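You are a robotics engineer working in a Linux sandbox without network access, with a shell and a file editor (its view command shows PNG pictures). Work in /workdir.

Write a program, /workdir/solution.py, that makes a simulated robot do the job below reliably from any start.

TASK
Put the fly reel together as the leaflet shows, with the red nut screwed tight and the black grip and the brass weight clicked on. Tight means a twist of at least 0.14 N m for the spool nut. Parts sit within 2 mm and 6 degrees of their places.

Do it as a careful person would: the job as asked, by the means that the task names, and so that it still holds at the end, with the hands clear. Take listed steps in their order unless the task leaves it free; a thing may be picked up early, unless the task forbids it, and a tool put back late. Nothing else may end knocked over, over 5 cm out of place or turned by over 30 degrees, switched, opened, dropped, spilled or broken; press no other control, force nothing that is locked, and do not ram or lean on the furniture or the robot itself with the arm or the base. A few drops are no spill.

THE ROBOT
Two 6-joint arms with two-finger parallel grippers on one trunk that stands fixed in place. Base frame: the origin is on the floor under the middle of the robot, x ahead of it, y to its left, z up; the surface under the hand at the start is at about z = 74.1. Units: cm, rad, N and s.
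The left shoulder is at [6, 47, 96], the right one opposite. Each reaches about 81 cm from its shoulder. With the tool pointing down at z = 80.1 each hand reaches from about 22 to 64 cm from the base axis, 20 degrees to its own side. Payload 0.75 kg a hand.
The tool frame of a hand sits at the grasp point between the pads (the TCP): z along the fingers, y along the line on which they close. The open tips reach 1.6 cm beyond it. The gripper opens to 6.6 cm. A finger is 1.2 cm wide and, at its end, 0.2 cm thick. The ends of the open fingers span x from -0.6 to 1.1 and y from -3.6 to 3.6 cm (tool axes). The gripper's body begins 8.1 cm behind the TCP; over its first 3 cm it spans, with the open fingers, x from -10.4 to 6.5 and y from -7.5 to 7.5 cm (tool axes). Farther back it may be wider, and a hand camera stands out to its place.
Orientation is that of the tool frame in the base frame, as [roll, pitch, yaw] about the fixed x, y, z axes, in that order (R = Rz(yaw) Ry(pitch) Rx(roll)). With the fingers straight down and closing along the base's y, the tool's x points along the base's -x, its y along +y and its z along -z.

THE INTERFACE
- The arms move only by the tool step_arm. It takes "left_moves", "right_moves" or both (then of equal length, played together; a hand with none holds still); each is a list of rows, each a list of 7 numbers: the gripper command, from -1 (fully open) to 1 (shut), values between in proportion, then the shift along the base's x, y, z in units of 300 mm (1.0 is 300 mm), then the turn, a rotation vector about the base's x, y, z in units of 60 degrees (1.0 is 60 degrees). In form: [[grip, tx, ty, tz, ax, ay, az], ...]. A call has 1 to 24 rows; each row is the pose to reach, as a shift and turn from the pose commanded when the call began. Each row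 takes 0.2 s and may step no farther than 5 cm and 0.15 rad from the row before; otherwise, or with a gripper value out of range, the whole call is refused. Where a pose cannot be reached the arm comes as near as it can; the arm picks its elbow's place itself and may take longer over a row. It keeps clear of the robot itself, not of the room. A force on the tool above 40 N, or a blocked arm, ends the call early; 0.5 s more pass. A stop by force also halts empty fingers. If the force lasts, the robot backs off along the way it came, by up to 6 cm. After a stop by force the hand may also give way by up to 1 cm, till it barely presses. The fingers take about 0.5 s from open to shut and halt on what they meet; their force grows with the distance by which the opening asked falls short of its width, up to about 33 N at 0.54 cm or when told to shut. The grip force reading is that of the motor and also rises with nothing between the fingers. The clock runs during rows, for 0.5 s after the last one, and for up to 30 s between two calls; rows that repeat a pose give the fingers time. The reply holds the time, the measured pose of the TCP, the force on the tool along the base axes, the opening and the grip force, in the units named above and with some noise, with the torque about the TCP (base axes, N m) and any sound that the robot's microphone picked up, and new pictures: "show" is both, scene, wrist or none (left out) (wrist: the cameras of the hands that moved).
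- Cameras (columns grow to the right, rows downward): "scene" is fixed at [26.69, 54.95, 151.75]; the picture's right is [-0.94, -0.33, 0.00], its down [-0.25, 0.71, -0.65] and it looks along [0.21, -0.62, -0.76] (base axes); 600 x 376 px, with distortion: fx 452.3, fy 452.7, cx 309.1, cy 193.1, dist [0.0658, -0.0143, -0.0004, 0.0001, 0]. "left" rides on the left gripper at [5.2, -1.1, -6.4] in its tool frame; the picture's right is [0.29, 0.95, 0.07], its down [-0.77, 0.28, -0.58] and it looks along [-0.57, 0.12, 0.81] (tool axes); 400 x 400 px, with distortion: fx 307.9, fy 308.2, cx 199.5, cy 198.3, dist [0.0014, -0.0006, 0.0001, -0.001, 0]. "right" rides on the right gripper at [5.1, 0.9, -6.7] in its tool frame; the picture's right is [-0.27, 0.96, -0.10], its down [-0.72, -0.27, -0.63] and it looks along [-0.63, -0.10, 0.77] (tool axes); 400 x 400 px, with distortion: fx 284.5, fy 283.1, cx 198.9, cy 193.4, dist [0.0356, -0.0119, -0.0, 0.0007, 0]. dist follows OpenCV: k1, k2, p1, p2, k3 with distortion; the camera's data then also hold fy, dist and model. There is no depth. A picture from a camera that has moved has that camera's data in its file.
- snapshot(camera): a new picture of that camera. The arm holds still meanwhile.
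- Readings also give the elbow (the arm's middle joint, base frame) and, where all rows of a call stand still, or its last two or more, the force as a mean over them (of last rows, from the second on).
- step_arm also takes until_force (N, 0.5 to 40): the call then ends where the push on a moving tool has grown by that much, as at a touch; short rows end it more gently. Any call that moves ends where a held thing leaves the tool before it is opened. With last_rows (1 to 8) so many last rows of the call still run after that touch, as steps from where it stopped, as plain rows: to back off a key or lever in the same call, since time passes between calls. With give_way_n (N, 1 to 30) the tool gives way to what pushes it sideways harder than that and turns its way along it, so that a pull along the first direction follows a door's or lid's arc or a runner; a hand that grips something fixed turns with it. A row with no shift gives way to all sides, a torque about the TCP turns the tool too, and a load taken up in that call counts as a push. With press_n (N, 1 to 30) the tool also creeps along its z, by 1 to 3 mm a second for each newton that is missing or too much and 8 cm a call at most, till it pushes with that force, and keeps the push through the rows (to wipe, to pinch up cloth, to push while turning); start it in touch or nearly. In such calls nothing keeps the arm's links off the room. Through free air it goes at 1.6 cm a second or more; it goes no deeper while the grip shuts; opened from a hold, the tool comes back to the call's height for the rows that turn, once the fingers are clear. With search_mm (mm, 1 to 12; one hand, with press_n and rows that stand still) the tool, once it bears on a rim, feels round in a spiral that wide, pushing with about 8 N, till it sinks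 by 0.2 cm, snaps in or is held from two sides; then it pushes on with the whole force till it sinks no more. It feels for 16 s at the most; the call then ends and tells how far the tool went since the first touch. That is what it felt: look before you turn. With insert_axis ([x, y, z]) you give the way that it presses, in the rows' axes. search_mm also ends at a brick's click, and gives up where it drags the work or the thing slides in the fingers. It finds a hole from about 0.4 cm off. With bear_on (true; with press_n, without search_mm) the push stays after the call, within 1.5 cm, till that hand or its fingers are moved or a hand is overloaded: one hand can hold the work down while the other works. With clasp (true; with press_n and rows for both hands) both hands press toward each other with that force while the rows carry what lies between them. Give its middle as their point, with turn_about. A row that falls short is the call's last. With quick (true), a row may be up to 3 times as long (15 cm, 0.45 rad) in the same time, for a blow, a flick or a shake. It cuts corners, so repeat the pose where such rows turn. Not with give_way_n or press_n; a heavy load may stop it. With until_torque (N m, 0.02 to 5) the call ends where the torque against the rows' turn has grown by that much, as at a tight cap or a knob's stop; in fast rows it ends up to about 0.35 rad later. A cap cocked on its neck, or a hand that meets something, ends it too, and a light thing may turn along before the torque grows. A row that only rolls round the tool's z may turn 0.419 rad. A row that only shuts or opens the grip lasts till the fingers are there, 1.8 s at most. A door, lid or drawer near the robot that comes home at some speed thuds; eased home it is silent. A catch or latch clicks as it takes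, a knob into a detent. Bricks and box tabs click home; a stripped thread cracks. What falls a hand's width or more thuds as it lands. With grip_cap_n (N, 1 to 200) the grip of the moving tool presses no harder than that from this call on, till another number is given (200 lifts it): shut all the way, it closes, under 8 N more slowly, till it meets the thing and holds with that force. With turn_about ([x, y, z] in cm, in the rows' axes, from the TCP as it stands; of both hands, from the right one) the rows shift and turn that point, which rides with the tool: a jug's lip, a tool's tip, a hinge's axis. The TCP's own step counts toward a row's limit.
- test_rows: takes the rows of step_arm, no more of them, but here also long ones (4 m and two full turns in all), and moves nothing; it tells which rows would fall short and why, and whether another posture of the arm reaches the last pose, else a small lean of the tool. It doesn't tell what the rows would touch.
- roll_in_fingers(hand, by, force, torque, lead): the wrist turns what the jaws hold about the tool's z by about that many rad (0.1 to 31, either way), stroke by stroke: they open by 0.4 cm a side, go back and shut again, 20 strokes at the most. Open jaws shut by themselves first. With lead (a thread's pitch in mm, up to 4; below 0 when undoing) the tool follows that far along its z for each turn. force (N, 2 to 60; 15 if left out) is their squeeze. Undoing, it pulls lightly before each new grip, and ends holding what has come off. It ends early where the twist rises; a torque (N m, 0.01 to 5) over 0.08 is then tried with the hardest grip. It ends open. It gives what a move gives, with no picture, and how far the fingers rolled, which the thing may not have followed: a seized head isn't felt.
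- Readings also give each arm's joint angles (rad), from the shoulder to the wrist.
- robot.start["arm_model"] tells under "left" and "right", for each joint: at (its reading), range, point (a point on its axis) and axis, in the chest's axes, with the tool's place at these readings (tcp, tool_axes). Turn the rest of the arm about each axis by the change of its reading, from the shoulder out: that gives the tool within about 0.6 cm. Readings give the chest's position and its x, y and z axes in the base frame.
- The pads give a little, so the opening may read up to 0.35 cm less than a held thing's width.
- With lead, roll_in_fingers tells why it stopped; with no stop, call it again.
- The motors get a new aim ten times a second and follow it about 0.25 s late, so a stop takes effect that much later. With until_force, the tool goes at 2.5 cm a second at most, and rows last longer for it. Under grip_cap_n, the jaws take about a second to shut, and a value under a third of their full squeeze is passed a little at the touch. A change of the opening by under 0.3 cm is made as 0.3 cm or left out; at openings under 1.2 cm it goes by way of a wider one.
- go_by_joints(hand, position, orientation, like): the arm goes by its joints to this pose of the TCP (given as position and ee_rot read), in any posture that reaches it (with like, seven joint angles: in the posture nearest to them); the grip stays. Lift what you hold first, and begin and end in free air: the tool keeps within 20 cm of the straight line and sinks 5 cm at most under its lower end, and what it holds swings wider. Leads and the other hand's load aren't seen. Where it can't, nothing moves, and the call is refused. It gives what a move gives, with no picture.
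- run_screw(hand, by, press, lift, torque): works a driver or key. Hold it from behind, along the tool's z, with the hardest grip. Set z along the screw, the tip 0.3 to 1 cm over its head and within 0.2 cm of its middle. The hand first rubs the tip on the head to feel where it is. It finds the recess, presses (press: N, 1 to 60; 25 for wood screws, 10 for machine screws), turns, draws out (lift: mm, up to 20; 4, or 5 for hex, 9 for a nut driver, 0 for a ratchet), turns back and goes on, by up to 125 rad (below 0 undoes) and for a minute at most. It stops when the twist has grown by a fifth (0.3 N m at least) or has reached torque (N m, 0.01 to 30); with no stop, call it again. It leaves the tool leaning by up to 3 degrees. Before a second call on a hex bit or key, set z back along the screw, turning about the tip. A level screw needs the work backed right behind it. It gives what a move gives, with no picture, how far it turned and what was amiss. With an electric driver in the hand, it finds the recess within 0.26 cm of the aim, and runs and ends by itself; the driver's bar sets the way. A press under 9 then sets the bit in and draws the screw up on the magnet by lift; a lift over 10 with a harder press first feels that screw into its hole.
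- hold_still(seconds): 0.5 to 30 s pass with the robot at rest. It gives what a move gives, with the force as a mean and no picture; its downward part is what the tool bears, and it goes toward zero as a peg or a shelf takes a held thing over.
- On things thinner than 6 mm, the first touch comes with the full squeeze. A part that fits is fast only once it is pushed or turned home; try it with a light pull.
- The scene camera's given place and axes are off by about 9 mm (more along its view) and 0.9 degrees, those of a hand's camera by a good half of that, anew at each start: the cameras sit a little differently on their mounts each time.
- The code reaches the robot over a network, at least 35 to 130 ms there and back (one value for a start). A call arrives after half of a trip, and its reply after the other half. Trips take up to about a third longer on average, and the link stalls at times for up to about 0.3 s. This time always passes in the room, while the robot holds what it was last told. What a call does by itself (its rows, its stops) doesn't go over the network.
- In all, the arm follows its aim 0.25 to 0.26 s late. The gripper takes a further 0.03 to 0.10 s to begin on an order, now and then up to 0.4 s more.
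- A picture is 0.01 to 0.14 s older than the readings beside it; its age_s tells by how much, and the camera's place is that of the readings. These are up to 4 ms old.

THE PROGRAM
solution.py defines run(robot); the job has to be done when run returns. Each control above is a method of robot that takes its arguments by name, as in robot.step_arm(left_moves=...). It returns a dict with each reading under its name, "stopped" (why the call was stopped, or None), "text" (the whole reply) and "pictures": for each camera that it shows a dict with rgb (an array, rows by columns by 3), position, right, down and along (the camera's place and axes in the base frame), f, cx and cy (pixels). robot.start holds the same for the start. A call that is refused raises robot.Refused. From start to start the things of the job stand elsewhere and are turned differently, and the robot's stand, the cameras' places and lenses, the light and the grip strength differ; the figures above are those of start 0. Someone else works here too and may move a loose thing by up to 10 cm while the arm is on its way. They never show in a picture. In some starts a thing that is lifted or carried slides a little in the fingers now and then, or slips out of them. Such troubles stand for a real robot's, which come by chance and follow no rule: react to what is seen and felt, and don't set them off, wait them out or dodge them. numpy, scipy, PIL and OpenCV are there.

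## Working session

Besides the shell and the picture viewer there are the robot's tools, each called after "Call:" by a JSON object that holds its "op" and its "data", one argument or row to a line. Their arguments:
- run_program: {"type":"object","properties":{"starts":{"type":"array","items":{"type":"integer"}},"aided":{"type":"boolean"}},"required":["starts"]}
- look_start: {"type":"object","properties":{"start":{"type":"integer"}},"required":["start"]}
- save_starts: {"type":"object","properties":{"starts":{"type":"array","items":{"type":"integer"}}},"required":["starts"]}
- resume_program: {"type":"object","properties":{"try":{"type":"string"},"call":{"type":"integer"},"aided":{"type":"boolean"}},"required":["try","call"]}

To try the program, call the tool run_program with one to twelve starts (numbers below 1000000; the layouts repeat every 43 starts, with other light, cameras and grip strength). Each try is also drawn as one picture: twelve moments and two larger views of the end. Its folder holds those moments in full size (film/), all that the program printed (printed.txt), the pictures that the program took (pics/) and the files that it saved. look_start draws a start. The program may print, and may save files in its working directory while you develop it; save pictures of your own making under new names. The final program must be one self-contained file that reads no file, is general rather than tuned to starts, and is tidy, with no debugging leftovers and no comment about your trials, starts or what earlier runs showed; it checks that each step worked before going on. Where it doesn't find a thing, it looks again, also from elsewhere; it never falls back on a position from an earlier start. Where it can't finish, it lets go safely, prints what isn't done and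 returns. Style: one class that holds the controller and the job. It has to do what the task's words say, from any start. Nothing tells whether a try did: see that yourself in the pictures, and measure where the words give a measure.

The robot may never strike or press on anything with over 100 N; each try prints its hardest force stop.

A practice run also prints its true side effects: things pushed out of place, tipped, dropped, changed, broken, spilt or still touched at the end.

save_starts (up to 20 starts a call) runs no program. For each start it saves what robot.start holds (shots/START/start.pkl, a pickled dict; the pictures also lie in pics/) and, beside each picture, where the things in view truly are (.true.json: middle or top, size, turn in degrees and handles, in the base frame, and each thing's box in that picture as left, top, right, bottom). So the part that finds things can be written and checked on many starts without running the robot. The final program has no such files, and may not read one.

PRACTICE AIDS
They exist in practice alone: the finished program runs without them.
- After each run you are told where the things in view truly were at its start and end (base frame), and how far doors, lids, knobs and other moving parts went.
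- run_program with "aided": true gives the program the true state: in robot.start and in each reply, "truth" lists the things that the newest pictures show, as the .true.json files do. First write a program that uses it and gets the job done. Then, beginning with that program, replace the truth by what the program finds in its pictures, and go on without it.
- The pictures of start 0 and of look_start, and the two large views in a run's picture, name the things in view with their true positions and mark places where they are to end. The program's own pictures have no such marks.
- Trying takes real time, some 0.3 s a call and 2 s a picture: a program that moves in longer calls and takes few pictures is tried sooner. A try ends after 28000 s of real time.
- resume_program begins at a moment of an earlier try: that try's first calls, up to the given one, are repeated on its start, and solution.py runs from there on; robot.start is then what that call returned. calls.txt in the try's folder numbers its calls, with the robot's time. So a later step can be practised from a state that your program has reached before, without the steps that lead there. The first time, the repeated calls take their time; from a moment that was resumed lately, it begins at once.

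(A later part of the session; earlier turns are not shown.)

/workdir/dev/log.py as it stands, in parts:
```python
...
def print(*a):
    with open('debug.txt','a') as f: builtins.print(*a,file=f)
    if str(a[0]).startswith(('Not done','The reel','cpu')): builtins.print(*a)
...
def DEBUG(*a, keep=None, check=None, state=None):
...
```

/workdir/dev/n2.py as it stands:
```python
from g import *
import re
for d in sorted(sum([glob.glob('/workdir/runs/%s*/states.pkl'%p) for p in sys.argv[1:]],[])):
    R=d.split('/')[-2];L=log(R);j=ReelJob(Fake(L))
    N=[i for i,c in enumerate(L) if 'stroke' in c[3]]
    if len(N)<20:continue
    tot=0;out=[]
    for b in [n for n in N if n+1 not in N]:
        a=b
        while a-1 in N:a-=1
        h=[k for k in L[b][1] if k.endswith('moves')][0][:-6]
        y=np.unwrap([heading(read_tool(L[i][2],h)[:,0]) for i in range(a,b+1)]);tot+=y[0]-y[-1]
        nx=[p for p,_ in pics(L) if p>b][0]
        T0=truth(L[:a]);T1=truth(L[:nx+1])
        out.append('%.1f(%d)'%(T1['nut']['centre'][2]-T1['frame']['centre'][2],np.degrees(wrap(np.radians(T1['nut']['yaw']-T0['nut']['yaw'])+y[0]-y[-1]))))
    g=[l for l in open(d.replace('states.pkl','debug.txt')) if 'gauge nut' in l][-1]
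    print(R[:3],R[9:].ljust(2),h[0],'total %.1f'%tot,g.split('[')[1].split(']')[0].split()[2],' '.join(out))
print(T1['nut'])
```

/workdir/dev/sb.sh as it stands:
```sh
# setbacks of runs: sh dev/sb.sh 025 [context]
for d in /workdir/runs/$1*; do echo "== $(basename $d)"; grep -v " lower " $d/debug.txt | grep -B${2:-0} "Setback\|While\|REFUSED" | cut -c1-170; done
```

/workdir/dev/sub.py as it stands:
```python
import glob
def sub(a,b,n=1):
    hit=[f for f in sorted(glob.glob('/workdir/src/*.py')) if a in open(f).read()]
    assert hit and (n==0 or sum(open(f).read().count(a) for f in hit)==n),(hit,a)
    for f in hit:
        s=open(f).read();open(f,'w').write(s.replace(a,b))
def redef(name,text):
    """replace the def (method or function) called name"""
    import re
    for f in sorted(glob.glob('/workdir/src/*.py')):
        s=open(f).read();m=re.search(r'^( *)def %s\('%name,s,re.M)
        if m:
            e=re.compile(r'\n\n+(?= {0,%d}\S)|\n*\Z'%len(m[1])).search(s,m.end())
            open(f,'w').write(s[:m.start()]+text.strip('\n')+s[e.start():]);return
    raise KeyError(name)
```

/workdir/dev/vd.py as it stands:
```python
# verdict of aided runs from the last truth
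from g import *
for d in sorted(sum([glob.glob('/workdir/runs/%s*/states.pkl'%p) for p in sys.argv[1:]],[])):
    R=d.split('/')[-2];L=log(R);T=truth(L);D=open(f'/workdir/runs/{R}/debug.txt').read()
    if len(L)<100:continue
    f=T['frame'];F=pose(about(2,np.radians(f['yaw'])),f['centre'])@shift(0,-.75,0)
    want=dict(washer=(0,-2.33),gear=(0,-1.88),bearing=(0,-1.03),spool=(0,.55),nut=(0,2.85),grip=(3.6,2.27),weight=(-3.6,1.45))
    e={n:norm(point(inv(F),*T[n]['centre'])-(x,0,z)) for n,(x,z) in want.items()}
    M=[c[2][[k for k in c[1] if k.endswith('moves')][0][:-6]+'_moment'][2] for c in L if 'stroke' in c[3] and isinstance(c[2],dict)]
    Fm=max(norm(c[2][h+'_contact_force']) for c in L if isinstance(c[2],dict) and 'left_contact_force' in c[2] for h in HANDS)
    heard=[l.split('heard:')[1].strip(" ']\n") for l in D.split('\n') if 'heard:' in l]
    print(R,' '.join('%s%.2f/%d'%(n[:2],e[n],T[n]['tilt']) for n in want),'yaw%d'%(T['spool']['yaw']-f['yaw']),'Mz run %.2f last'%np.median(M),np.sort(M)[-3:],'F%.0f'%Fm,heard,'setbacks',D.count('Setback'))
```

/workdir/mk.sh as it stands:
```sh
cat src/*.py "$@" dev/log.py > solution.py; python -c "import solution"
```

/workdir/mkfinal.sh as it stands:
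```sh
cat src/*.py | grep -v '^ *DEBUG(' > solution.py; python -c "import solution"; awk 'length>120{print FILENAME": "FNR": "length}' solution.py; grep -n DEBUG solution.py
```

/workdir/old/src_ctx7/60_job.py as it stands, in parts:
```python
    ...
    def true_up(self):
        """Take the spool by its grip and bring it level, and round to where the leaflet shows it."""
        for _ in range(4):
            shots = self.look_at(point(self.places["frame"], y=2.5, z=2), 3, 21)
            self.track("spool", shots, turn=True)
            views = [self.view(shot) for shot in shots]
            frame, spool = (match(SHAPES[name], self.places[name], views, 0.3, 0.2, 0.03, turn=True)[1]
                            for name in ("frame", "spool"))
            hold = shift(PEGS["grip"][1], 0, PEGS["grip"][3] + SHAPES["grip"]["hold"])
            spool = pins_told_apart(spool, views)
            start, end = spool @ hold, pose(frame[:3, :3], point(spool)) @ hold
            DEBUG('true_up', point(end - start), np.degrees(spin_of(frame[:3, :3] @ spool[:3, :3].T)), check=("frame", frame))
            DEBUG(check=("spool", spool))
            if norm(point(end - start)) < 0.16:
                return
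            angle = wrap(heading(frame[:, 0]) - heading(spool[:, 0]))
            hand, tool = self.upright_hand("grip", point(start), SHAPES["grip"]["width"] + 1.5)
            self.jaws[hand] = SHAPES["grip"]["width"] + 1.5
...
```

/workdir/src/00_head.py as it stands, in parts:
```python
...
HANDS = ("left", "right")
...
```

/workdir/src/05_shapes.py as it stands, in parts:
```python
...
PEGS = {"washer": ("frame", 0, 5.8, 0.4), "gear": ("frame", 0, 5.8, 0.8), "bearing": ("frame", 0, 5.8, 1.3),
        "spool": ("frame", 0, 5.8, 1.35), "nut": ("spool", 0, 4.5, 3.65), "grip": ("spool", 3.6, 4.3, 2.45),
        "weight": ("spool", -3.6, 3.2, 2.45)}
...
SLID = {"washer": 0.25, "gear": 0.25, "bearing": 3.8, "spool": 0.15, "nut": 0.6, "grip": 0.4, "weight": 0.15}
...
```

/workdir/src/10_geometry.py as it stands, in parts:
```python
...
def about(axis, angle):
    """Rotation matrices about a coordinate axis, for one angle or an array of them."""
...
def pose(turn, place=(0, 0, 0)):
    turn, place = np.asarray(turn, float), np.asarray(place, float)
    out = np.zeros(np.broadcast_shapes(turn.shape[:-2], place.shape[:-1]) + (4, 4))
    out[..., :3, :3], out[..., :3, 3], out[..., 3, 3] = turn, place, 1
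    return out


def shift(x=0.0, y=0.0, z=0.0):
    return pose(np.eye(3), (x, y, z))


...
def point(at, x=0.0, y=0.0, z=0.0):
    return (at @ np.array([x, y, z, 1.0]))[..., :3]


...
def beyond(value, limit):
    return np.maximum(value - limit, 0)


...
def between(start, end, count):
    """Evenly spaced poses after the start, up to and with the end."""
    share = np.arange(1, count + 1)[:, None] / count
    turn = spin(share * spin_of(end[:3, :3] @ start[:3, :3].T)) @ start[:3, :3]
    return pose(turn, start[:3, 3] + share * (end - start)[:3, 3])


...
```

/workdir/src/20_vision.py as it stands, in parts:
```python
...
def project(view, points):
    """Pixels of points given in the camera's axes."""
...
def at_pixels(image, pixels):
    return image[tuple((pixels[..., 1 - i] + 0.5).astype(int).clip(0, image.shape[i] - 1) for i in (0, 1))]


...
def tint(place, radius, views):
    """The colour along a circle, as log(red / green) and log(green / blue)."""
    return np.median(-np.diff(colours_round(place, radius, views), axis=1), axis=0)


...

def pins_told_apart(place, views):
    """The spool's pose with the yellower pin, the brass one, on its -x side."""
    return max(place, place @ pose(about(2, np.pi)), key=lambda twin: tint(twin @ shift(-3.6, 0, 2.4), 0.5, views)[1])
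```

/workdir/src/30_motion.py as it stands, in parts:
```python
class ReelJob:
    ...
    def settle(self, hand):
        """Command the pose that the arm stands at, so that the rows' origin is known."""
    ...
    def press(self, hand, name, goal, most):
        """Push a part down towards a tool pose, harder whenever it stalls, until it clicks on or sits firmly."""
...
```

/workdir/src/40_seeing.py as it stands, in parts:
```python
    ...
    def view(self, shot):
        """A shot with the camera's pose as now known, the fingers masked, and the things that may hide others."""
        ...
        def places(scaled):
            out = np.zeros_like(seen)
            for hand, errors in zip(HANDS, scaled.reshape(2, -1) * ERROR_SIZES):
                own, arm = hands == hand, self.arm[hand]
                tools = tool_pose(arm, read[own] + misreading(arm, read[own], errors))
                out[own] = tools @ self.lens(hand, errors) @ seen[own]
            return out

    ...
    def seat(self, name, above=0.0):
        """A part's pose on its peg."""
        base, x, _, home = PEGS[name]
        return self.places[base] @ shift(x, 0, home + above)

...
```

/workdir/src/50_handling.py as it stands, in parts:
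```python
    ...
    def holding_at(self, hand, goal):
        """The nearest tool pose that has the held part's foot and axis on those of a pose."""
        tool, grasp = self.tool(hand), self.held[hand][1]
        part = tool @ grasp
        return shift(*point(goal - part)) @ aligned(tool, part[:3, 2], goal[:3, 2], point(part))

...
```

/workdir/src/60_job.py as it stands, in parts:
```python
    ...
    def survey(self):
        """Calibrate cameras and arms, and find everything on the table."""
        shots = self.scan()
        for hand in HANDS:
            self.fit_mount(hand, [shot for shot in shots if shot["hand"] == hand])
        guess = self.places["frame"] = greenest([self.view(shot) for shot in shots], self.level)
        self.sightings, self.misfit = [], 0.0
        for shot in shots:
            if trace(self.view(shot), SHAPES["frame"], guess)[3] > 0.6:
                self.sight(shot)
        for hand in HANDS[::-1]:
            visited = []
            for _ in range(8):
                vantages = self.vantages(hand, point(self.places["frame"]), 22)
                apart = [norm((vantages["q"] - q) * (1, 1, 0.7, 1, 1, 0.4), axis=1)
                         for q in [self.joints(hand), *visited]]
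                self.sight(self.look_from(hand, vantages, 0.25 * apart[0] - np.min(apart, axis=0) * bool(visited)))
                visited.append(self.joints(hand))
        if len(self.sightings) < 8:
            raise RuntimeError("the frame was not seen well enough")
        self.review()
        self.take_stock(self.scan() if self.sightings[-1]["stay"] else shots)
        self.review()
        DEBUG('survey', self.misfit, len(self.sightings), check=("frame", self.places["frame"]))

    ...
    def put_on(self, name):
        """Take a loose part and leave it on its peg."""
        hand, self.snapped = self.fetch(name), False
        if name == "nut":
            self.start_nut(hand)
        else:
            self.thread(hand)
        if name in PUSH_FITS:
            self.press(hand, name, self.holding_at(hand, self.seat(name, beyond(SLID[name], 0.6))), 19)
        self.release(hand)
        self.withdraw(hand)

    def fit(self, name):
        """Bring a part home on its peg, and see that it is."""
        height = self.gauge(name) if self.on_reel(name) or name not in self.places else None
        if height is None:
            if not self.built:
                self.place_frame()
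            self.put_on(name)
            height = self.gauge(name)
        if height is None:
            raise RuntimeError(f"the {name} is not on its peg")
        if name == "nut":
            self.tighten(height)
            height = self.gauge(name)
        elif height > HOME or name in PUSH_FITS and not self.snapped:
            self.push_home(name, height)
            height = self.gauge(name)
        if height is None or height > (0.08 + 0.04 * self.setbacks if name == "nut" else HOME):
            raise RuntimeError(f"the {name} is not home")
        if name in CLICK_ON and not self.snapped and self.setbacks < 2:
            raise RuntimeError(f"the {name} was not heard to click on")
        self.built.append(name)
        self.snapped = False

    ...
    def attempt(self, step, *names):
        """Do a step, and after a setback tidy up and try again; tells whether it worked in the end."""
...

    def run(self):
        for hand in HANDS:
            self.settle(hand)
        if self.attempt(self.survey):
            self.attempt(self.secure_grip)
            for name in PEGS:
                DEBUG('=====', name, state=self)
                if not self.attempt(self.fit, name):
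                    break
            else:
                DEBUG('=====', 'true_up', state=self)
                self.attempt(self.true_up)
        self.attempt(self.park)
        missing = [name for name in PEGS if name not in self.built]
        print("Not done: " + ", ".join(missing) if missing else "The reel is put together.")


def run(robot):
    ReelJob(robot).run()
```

```bash
cd /workdir/dev && python - <<'EOF'
from sub import *
redef('pins_told_apart','''
def pins_told_apart(place, views):
    """The spool's pose with the yellower pin, the brass one, on its -x side; a pin out of sight counts as between."""
    def yellowness(twin):
        foot = twin @ shift(-3.6, 0, 2.4)
        tints = [tint(foot, 0.5, [view]) for view in views
                 if at_pixels(view["clear"], project(view, point(inv(view["camera"]) @ foot)))]
        return max((yellow for red, yellow in tints if red < 0.5), default=0.3)

    return max(place, place @ pose(about(2, np.pi)), key=yellowness)
''')
sub('''                vantages = self.vantages(hand, point(self.places["frame"]), 22)
''','''                options = [self.vantages(hand, point(self.places["frame"]), distance) for distance in range(22, 44, 4)]
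                vantages = max(options, key=lambda option: min(len(option["q"]), 6))
                if not len(vantages["q"]):
                    break
''')
sub('''            self.press(hand, name, self.holding_at(hand, self.seat(name, beyond(SLID[name], 0.6))), 19)
''','''            most = 11 if name == "weight" else 19  # pushed harder, the fingers slide down the part
            self.press(hand, name, self.holding_at(hand, self.seat(name, beyond(SLID[name], 0.6))), most)
''')
sub('not self.snapped and self.setbacks < 2','not self.snapped and self.setbacks < 4')
redef('run','''
    def run(self):
        for hand in HANDS:
            self.settle(hand)
        if self.attempt(self.survey):
            self.attempt(self.secure_grip)
            for name in PEGS:
                DEBUG('=====', name, state=self)
                if not self.attempt(self.fit, name):
                    break
        undone = [f"fitting the {name}" for name in PEGS if name not in self.built]
        DEBUG('=====', 'true_up', state=self)
        if "grip" in self.built and not self.attempt(self.true_up):
            undone.append("turning the spool as the leaflet shows it")
        if not self.attempt(self.park):
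            undone.append("drawing the hands clear")
        print("Not done: " + ", ".join(undone) if undone else "The reel is put together.")
''')
EOF
cd ..; tail -8 src/60_job.py; sh mkfinal.sh; sh mk.sh; sh dev/sb.sh 044 | grep -v "^--" | uniq -c | cut -c1-100 | tr '\n' ';' | sed 's/  */ /g'
```

```text
            undone.append("turning the spool as the leaflet shows it")
        if not self.attempt(self.park):
            undone.append("drawing the hands clear")
        print("Not done: " + ", ".join(undone) if undone else "The reel is put together.")


def run(robot):
    ReelJob(robot).run()
 1 == 044_start2033; 6 Setback: the left hand has no place to look from.; 1 == 044_start2035; 1 == 044_start2036; 1 Setback: the nut is not where it was.; 1 == 044_start2039; 1 == 044_start2040; 1 Setback: the left arm stopped (stopped in row 5 (left hand): the held thing left the tool; t; 1 Setback: the grip is not on its peg.; 1 Setback: the weight is not on its peg.; 2 Setback: the weight is nowhere to be seen.; 1 Setback: the weight is not where it was.; 1 Setback: something keeps the fingers from the weight.; 1 Setback: the weight is nowhere to be seen.; 1 == 044_start2041; 1 Setback: the weight was not heard to click on.; 1 == 044_start2044; 1 == 044_start2047; 1 Setback: the bearing is not where it was.; 1 == 044_start2049; 1 == 044_start877;
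```

Call:
{"op": "run_program", "data": {
  "starts": [2033,2040,2050,2051,2052,2053,2054,2055,2056,2058],
  "aided": true
}}

```text
start 2033: the program ran to its end; ended at 1237 s after 617 calls; force stops 0; side effects: none; picture: runs/045_start2033/film.png
truly, at the start (base frame, cm): reel frame middle [44.9, -16.5, 76.5], turned -78.0 degrees; cork washer middle [33.1, 3.8, 75.3], turned -115.0 degrees; click gear middle [39.7, 4.2, 75.4], turned 81.0 degrees; ball bearing middle [44.5, 17.1, 73.9], turned 71.0 degrees; line spool middle [54.9, -33.5, 75.7], turned 88.0 degrees; spool nut middle [35.1, -16.9, 74.3], turned 147.0 degrees; crank grip middle [31.2, -13.5, 74.5], turned 1.0 degrees; counterweight middle [46.7, -42.0, 74.2], turned -178.0 degrees; washer rest middle [39.7, 4.2, 74.4], turned 92.0 degrees; rubber work mat middle [43.7, -16.8, 73.5], turned -78.0 degrees; fly reel leaflet middle [76.4, -11.8, 86.6], turned -81.0 degrees
truly, at the end (base frame, cm): reel frame middle [46.6, -16.1, 76.5], turned -83.0 degrees; ball bearing middle [45.9, -16.3, 75.5], turned 74.0 degrees; line spool middle [45.9, -16.3, 77.1], turned -81.0 degrees; spool nut middle [45.9, -16.2, 79.4], turned -48.0 degrees; crank grip middle [46.4, -19.8, 78.8], turned -92.0 degrees; counterweight middle [45.3, -12.7, 78.0], turned -167.0 degrees; rubber work mat middle [43.7, -16.8, 73.5], turned -78.0 degrees
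The reel is put together.
cpu 169 calls 617

start 2040: the program ran to its end; ended at 1250 s after 591 calls; force stops 0; side effects: none; picture: runs/045_start2040/film.png
truly, at the start (base frame, cm): reel frame middle [43.0, 3.6, 76.7], turned -82.0 degrees; cork washer middle [45.9, 23.5, 75.5], turned 86.0 degrees; click gear middle [39.4, 24.1, 75.5], turned -100.0 degrees; ball bearing middle [41.2, 18.0, 74.4], turned -6.0 degrees; line spool middle [37.1, -25.1, 75.9], turned -100.0 degrees; spool nut middle [52.8, 5.3, 74.5], turned -126.0 degrees; crank grip middle [31.4, -8.9, 74.6], turned -140.0 degrees; counterweight middle [41.8, -11.4, 74.4], turned -95.0 degrees; rubber work mat middle [41.7, 3.4, 73.6], turned -82.0 degrees; washer rest middle [39.4, 24.1, 74.5], turned -95.0 degrees; fly reel leaflet middle [76.0, 12.6, 86.8], turned -98.0 degrees
truly, at the end (base frame, cm): reel frame middle [40.8, 8.1, 76.7], turned -99.0 degrees; line spool middle [40.1, 8.2, 77.3], turned -97.0 degrees; spool nut middle [40.0, 8.2, 79.5], turned 58.0 degrees; crank grip middle [39.7, 4.6, 79.0], turned -19.0 degrees; counterweight middle [40.5, 11.8, 78.1], turned -88.0 degrees; washer rest middle [39.4, 24.1, 74.5], turned -95.0 degrees
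The reel is put together.
cpu 160 calls 591

start 2050: the program ran to its end; ended at 1013 s after 514 calls; force stops 0; side effects: none; picture: runs/045_start2050/film.png
truly, at the start (base frame, cm): reel frame middle [45.1, -11.2, 77.1], turned -102.0 degrees; cork washer middle [42.7, 10.3, 75.9], turned -139.0 degrees; click gear middle [49.3, 8.6, 75.9], turned 89.0 degrees; ball bearing middle [52.1, 0.6, 74.8], turned -150.0 degrees; line spool middle [45.1, -34.8, 76.3], turned 31.0 degrees; spool nut middle [37.2, -42.2, 74.6], turned -16.0 degrees; crank grip middle [28.6, -27.5, 75.0], turned -88.0 degrees; counterweight middle [50.5, -30.9, 74.8], turned 177.0 degrees; washer rest middle [49.1, 8.2, 74.9], turned 70.0 degrees; rubber work mat middle [43.8, -10.9, 74.0], turned -102.0 degrees; fly reel leaflet middle [72.4, -29.0, 87.1], turned -101.0 degrees
truly, at the end (base frame, cm): reel frame middle [38.4, -6.5, 77.1], turned -106.0 degrees; ball bearing middle [37.7, -6.3, 76.1], turned -147.0 degrees; line spool middle [37.7, -6.4, 77.6], turned -105.0 degrees; spool nut middle [37.7, -6.3, 79.9], turned 121.0 degrees; crank grip middle [36.8, -9.8, 79.4], turned -43.0 degrees; counterweight middle [38.6, -2.9, 78.5], turned -139.0 degrees; fly reel leaflet middle [72.4, -29.0, 87.1], turned -101.0 degrees; rubber work mat middle [43.8, -10.9, 74.0], turned -102.0 degrees; washer rest middle [49.1, 8.2, 74.9], turned 70.0 degrees
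The reel is put together.
cpu 111 calls 514

start 2051: the program ran to its end; ended at 1128 s after 563 calls; force stops 0; side effects: none; picture: runs/045_start2051/film.png
truly, at the start (base frame, cm): reel frame middle [42.5, 3.7, 77.8], turned -83.0 degrees; cork washer middle [32.5, 21.8, 76.5], turned -81.0 degrees; click gear middle [38.2, 24.5, 76.6], turned 95.0 degrees; ball bearing middle [26.1, 12.1, 75.1], turned 1.0 degrees; line spool middle [49.3, -12.9, 76.9], turned 43.0 degrees; spool nut middle [37.0, -21.5, 75.5], turned -55.0 degrees; crank grip middle [45.9, -20.0, 75.7], turned 131.0 degrees; counterweight middle [31.5, 0.6, 75.4], turned 28.0 degrees; rubber work mat middle [41.2, 3.6, 74.7], turned -83.0 degrees; washer rest middle [38.6, 24.2, 75.6], turned 112.0 degrees; fly reel leaflet middle [70.4, 16.8, 87.8], turned -81.0 degrees
truly, at the end (base frame, cm): reel frame middle [39.5, 6.5, 77.8], turned -90.0 degrees; line spool middle [38.7, 6.4, 78.3], turned -89.0 degrees; spool nut middle [38.8, 6.5, 80.6], turned -163.0 degrees; crank grip middle [38.8, 2.8, 80.0], turned 158.0 degrees; counterweight middle [38.7, 10.0, 79.3], turned -72.0 degrees; washer rest middle [38.6, 24.2, 75.6], turned 112.0 degrees; fly reel leaflet middle [70.4, 16.8, 87.8], turned -81.0 degrees
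The reel is put together.
cpu 131 calls 563

start 2052: the program ran to its end; ended at 1291 s after 635 calls; force stops 0; side effects: none; picture: runs/045_start2052/film.png
truly, at the start (base frame, cm): reel frame middle [48.6, 0.4, 77.7], turned -86.0 degrees; cork washer middle [41.4, 17.7, 76.4], turned 103.0 degrees; click gear middle [47.7, 19.2, 76.5], turned 108.0 degrees; ball bearing middle [38.5, 22.2, 75.3], turned 18.0 degrees; line spool middle [55.5, -18.8, 76.8], turned -113.0 degrees; spool nut middle [38.0, -25.2, 75.4], turned -44.0 degrees; crank grip middle [45.1, -10.8, 75.6], turned 47.0 degrees; counterweight middle [52.2, -33.5, 75.0], turned 57.0 degrees; rubber work mat middle [47.4, 0.3, 74.6], turned -86.0 degrees; washer rest middle [47.7, 19.2, 75.5], turned 103.0 degrees
truly, at the end (base frame, cm): reel frame middle [40.3, 4.8, 77.7], turned -94.0 degrees; line spool middle [39.5, 4.9, 78.2], turned -94.0 degrees; spool nut middle [39.5, 4.8, 80.5], turned -154.0 degrees; crank grip middle [39.3, 1.3, 79.9], turned 64.0 degrees; counterweight middle [39.7, 8.5, 79.1], turned -159.0 degrees; washer rest middle [47.7, 19.2, 75.5], turned 103.0 degrees
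The reel is put together.
cpu 178 calls 635

start 2053: the program ran to its end; ended at 1196 s after 621 calls; force stops 0; side effects: none; picture: runs/045_start2053/film.png
truly, at the start (base frame, cm): reel frame middle [42.8, -10.7, 77.1], turned -83.0 degrees; cork washer middle [32.8, 8.9, 75.9], turned 79.0 degrees; click gear middle [39.3, 9.5, 75.9], turned -82.0 degrees; ball bearing middle [45.6, 4.0, 74.8], turned 152.0 degrees; line spool middle [38.4, -42.0, 76.1], turned 114.0 degrees; spool nut middle [33.0, -24.5, 74.9], turned 88.0 degrees; crank grip middle [50.4, 4.3, 75.0], turned -91.0 degrees; counterweight middle [54.2, -3.1, 74.7], turned -26.0 degrees; washer rest middle [39.1, 9.5, 74.9], turned 96.0 degrees; rubber work mat middle [41.6, -10.9, 74.0], turned -83.0 degrees; fly reel leaflet middle [72.8, -12.8, 87.1], turned -72.0 degrees
truly, at the end (base frame, cm): reel frame middle [42.2, -11.9, 77.1], turned -99.0 degrees; line spool middle [41.5, -11.9, 77.6], turned -99.0 degrees; spool nut middle [41.4, -11.8, 79.9], turned 117.0 degrees; crank grip middle [40.9, -15.4, 79.3], turned 91.0 degrees; counterweight middle [42.0, -8.3, 78.6], turned 3.0 degrees; rubber work mat middle [41.6, -10.9, 74.0], turned -83.0 degrees; washer rest middle [39.1, 9.5, 74.9], turned 96.0 degrees
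The reel is put together.
cpu 115 calls 621

start 2054: the program ran to its end; ended at 1096 s after 551 calls; force stops 0; side effects: none; picture: runs/045_start2054/film.png
truly, at the start (base frame, cm): reel frame middle [36.1, -15.0, 76.4], turned -80.0 degrees; cork washer middle [26.4, 2.7, 75.2], turned -80.0 degrees; click gear middle [32.7, 5.2, 75.2], turned 87.0 degrees; ball bearing middle [24.0, -1.9, 74.1], turned -14.0 degrees; line spool middle [47.5, -34.2, 75.6], turned 109.0 degrees; spool nut middle [47.0, -16.0, 74.2], turned -106.0 degrees; crank grip middle [26.9, -28.8, 74.3], turned -149.0 degrees; counterweight middle [23.2, -16.7, 74.1], turned 81.0 degrees; washer rest middle [32.7, 4.7, 74.2], turned 106.0 degrees; rubber work mat middle [34.8, -15.2, 73.3], turned -80.0 degrees; fly reel leaflet middle [66.4, -13.0, 86.4], turned -95.0 degrees
truly, at the end (base frame, cm): reel frame middle [35.9, -15.5, 76.4], turned -101.0 degrees; cork washer middle [35.1, -15.3, 74.1], turned -102.0 degrees; click gear middle [35.2, -15.3, 74.5], turned 67.0 degrees; ball bearing middle [35.1, -15.3, 75.4], turned -7.0 degrees; line spool middle [35.1, -15.3, 76.9], turned -101.0 degrees; spool nut middle [35.1, -15.3, 79.2], turned -14.0 degrees; crank grip middle [34.5, -18.8, 78.7], turned -49.0 degrees; counterweight middle [35.8, -11.8, 77.8], turned 101.0 degrees; rubber work mat middle [34.8, -15.2, 73.3], turned -80.0 degrees; fly reel leaflet middle [66.4, -13.0, 86.4], turned -95.0 degrees
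The reel is put together.
cpu 125 calls 551

start 2055: the program ran to its end; ended at 1062 s after 544 calls; force stops 0; side effects: none; picture: runs/045_start2055/film.png
truly, at the start (base frame, cm): reel frame middle [44.4, -6.4, 77.2], turned -86.0 degrees; cork washer middle [34.1, 11.9, 76.0], turned -98.0 degrees; click gear middle [40.6, 11.6, 76.0], turned -87.0 degrees; ball bearing middle [45.6, 17.9, 74.9], turned -46.0 degrees; line spool middle [39.6, -31.1, 76.4], turned 39.0 degrees; spool nut middle [48.7, -31.3, 75.0], turned 162.0 degrees; crank grip middle [54.6, 1.3, 75.1], turned 63.0 degrees; counterweight middle [54.4, -5.9, 74.9], turned 26.0 degrees; washer rest middle [40.1, 11.7, 75.0], turned 88.0 degrees; rubber work mat middle [43.2, -6.5, 74.1], turned -86.0 degrees; fly reel leaflet middle [71.4, -2.4, 87.3], turned -82.0 degrees
truly, at the end (base frame, cm): reel frame middle [37.1, -5.7, 77.2], turned -90.0 degrees; cork washer middle [36.3, -5.7, 74.9], turned -131.0 degrees; click gear middle [36.4, -5.7, 75.3], turned -150.0 degrees; ball bearing middle [36.3, -5.7, 76.2], turned -29.0 degrees; line spool middle [36.4, -5.7, 77.8], turned -91.0 degrees; spool nut middle [36.3, -5.7, 80.0], turned -94.0 degrees; crank grip middle [36.3, -9.3, 79.5], turned 149.0 degrees; counterweight middle [36.4, -2.1, 78.6], turned 34.0 degrees; washer rest middle [40.1, 11.7, 75.0], turned 88.0 degrees; rubber work mat middle [43.2, -6.5, 74.1], turned -86.0 degrees
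The reel is put together.
cpu 117 calls 544

start 2056: the program ran to its end; ended at 1387 s after 658 calls; force stops 0; side effects: none; picture: runs/045_start2056/film.png
truly, at the start (base frame, cm): reel frame middle [52.2, -0.1, 77.9], turned -90.0 degrees; cork washer middle [46.3, 19.3, 76.7], turned 71.0 degrees; click gear middle [52.1, 18.4, 76.7], turned 73.0 degrees; ball bearing middle [57.0, 9.9, 75.6], turned -18.0 degrees; line spool middle [50.2, -16.1, 77.1], turned -21.0 degrees; spool nut middle [38.1, -7.5, 75.7], turned 71.0 degrees; crank grip middle [37.5, -19.2, 75.7], turned 156.0 degrees; counterweight middle [51.3, -24.9, 75.6], turned -137.0 degrees; rubber work mat middle [51.0, -0.1, 74.8], turned -90.0 degrees; washer rest middle [52.4, 18.9, 75.7], turned 86.0 degrees
truly, at the end (base frame, cm): reel frame middle [43.4, 8.2, 77.9], turned -90.0 degrees; line spool middle [42.6, 8.2, 78.5], turned -90.0 degrees; spool nut middle [42.6, 8.2, 80.7], turned -126.0 degrees; crank grip middle [42.5, 4.6, 80.2], turned 29.0 degrees; counterweight middle [42.6, 11.8, 79.4], turned -61.0 degrees; washer rest middle [52.5, 18.9, 75.7], turned 86.0 degrees
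The reel is put together.
cpu 329 calls 658

start 2058: the program ran to its end; ended at 1301 s after 676 calls; force stops 0; side effects: none; picture: runs/045_start2058/film.png
truly, at the start (base frame, cm): reel frame middle [47.6, 1.9, 76.5], turned -87.0 degrees; cork washer middle [51.4, 22.9, 75.3], turned -70.0 degrees; click gear middle [45.5, 19.9, 75.4], turned -49.0 degrees; ball bearing middle [33.9, 22.9, 74.2], turned 51.0 degrees; line spool middle [57.0, -20.4, 75.7], turned -172.0 degrees; spool nut middle [59.9, -8.4, 74.3], turned 57.0 degrees; crank grip middle [34.0, -2.7, 74.5], turned -57.0 degrees; counterweight middle [57.1, 9.8, 74.2], turned 115.0 degrees; washer rest middle [45.2, 20.1, 74.4], turned -70.0 degrees; rubber work mat middle [46.3, 1.9, 73.5], turned -87.0 degrees
truly, at the end (base frame, cm): reel frame middle [38.5, 6.0, 76.5], turned -74.0 degrees; line spool middle [37.7, 5.8, 77.1], turned -74.0 degrees; spool nut middle [37.8, 5.8, 79.4], turned -145.0 degrees; crank grip middle [38.7, 2.3, 78.8], turned 25.0 degrees; counterweight middle [36.7, 9.2, 78.0], turned -172.0 degrees; washer rest middle [45.2, 20.1, 74.4], turned -70.0 degrees
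The reel is put together.
cpu 159 calls 676
```

```bash
cd /workdir && cp -r src old/src_045; sh mkfinal.sh; wc solution.py; grep -n DEBUG solution.py | head; sh dev/sb.sh 045; cd dev; python vd.py 045; python n2.py 045
```

```text
 1698 11465 92813 solution.py
== 045_start2033
Setback: the right arm stopped (stopped in row 6 (right hand): the held thing left the tool; the commanded pose is now the measured one).
--
Setback: the right arm stopped (stopped in row 9 (right hand): the held thing left the tool; the commanded pose is now the measured one).
== 045_start2040
== 045_start2050
== 045_start2051
== 045_start2052
Setback: the nut is not where it was.
== 045_start2053
== 045_start2054
== 045_start2055
== 045_start2056
== 045_start2058
045_start2033 wa0.05/0 ge0.14/0 be0.12/1 sp0.13/1 nu0.07/0 gr0.12/1 we0.15/1 yaw2 Mz run 0.10 last [0.28 0.3  0.3 ] F32 ['snap', 'snap'] setbacks 2
045_start2040 wa0.05/0 ge0.06/0 be0.07/1 sp0.07/1 nu0.08/0 gr0.22/1 we0.13/1 yaw2 Mz run 0.05 last [0.35 0.45 0.48] F29 ['snap', 'snap'] setbacks 0
045_start2050 wa0.04/0 ge0.11/0 be0.04/1 sp0.12/1 nu0.05/0 gr0.13/1 we0.11/1 yaw1 Mz run 0.08 last [0.35 0.36 0.38] F31 ['snap', 'snap'] setbacks 0
045_start2051 wa0.09/0 ge0.05/0 be0.09/0 sp0.12/0 nu0.07/0 gr0.13/0 we0.12/0 yaw1 Mz run 0.07 last [0.31 0.35 0.35] F29 ['snap', 'snap'] setbacks 0
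045_start2052 wa0.10/0 ge0.07/0 be0.10/0 sp0.09/0 nu0.09/0 gr0.08/0 we0.13/0 yaw0 Mz run 0.08 last [0.28 0.28 0.31] F31 ['snap', 'snap'] setbacks 1
045_start2053 wa0.07/0 ge0.06/0 be0.07/0 sp0.13/0 nu0.08/0 gr0.09/0 we0.09/0 yaw0 Mz run 0.11 last [0.35 0.59 0.6 ] F30 ['snap', 'snap'] setbacks 0
045_start2054 wa0.09/0 ge0.07/0 be0.09/1 sp0.10/1 nu0.10/0 gr0.10/1 we0.07/1 yaw0 Mz run 0.08 last [0.34 0.36 0.45] F30 ['snap', 'snap'] setbacks 0
045_start2055 wa0.06/0 ge0.05/0 be0.06/1 sp0.07/1 nu0.07/0 gr0.06/1 we0.07/1 yaw-1 Mz run 0.05 last [0.26 0.29 0.29] F29 ['snap', 'snap'] setbacks 0
045_start2056 wa0.06/0 ge0.05/0 be0.06/0 sp0.07/0 nu0.07/0 gr0.15/0 we0.07/0 yaw0 Mz run 0.06 last [0.36 0.38 0.43] F31 ['snap', 'snap'] setbacks 0
045_start2058 wa0.04/0 ge0.03/0 be0.08/0 sp0.09/0 nu0.05/0 gr0.08/0 we0.11/0 yaw0 Mz run 0.11 last [0.29 0.29 0.37] F30 ['snap', 'snap'] setbacks 0
045 2033 r total 38.1 0.01 3.4(0) 3.3(0) 3.2(0) 3.1(0) 3.1(0) 3.0(0) 2.9(0) 2.9(1) 2.9(15)
045 2040 l total 37.8 0. 3.4(0) 3.3(-10) 3.2(-17) 3.1(0) 3.0(-14) 3.0(0) 2.9(-13) 2.8(26) 2.8(18)
045 2050 r total 38.4 0.02 3.3(0) 3.3(0) 3.2(0) 3.1(0) 3.0(0) 2.9(0) 2.9(0) 2.8(3) 2.8(15)
045 2051 l total 38.1 -0.01 3.3(1) 3.2(4) 3.2(-13) 3.1(-2) 3.0(1) 2.9(-6) 2.8(0) 2.8(19) 2.8(8)
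045 2052 l total 37.7 0.01 3.4(-2) 3.2(-15) 3.1(-18) 3.0(-5) 3.0(0) 2.9(12) 2.8(-6) 2.8(17) 2.8(13)
045 2053 r total 39.4 0.04 3.3(0) 3.3(1) 3.2(-4) 3.1(15) 3.0(10) 3.0(18) 2.9(0) 2.8(25) 2.8(13)
045 2054 r total 40.3 0.01 3.3(-2) 3.3(16) 3.2(-15) 3.1(0) 3.0(14) 2.9(0) 2.8(8) 2.8(7) 2.8(72) 2.8(23)
045 2055 r total 37.9 0.03 3.4(0) 3.3(0) 3.2(2) 3.1(0) 3.0(0) 3.0(0) 2.9(0) 2.9(1) 2.8(5)
045 2056 l total 38.2 -0.02 3.4(0) 3.3(0) 3.2(0) 3.1(0) 3.0(0) 3.0(0) 2.9(2) 2.8(1) 2.8(23)
045 2058 l total 37.8 0.01 3.4(0) 3.3(0) 3.2(0) 3.1(8) 3.1(0) 3.0(1) 2.9(0) 2.9(0) 2.9(1)
{'name': 'spool nut', 'centre': [37.8, 5.8, 79.4], 'size': [2.7, 2.7, 1.4], 'yaw': -145.0, 'tilt': 0, 'foot_top_z': [78.7, 80.1]}
```

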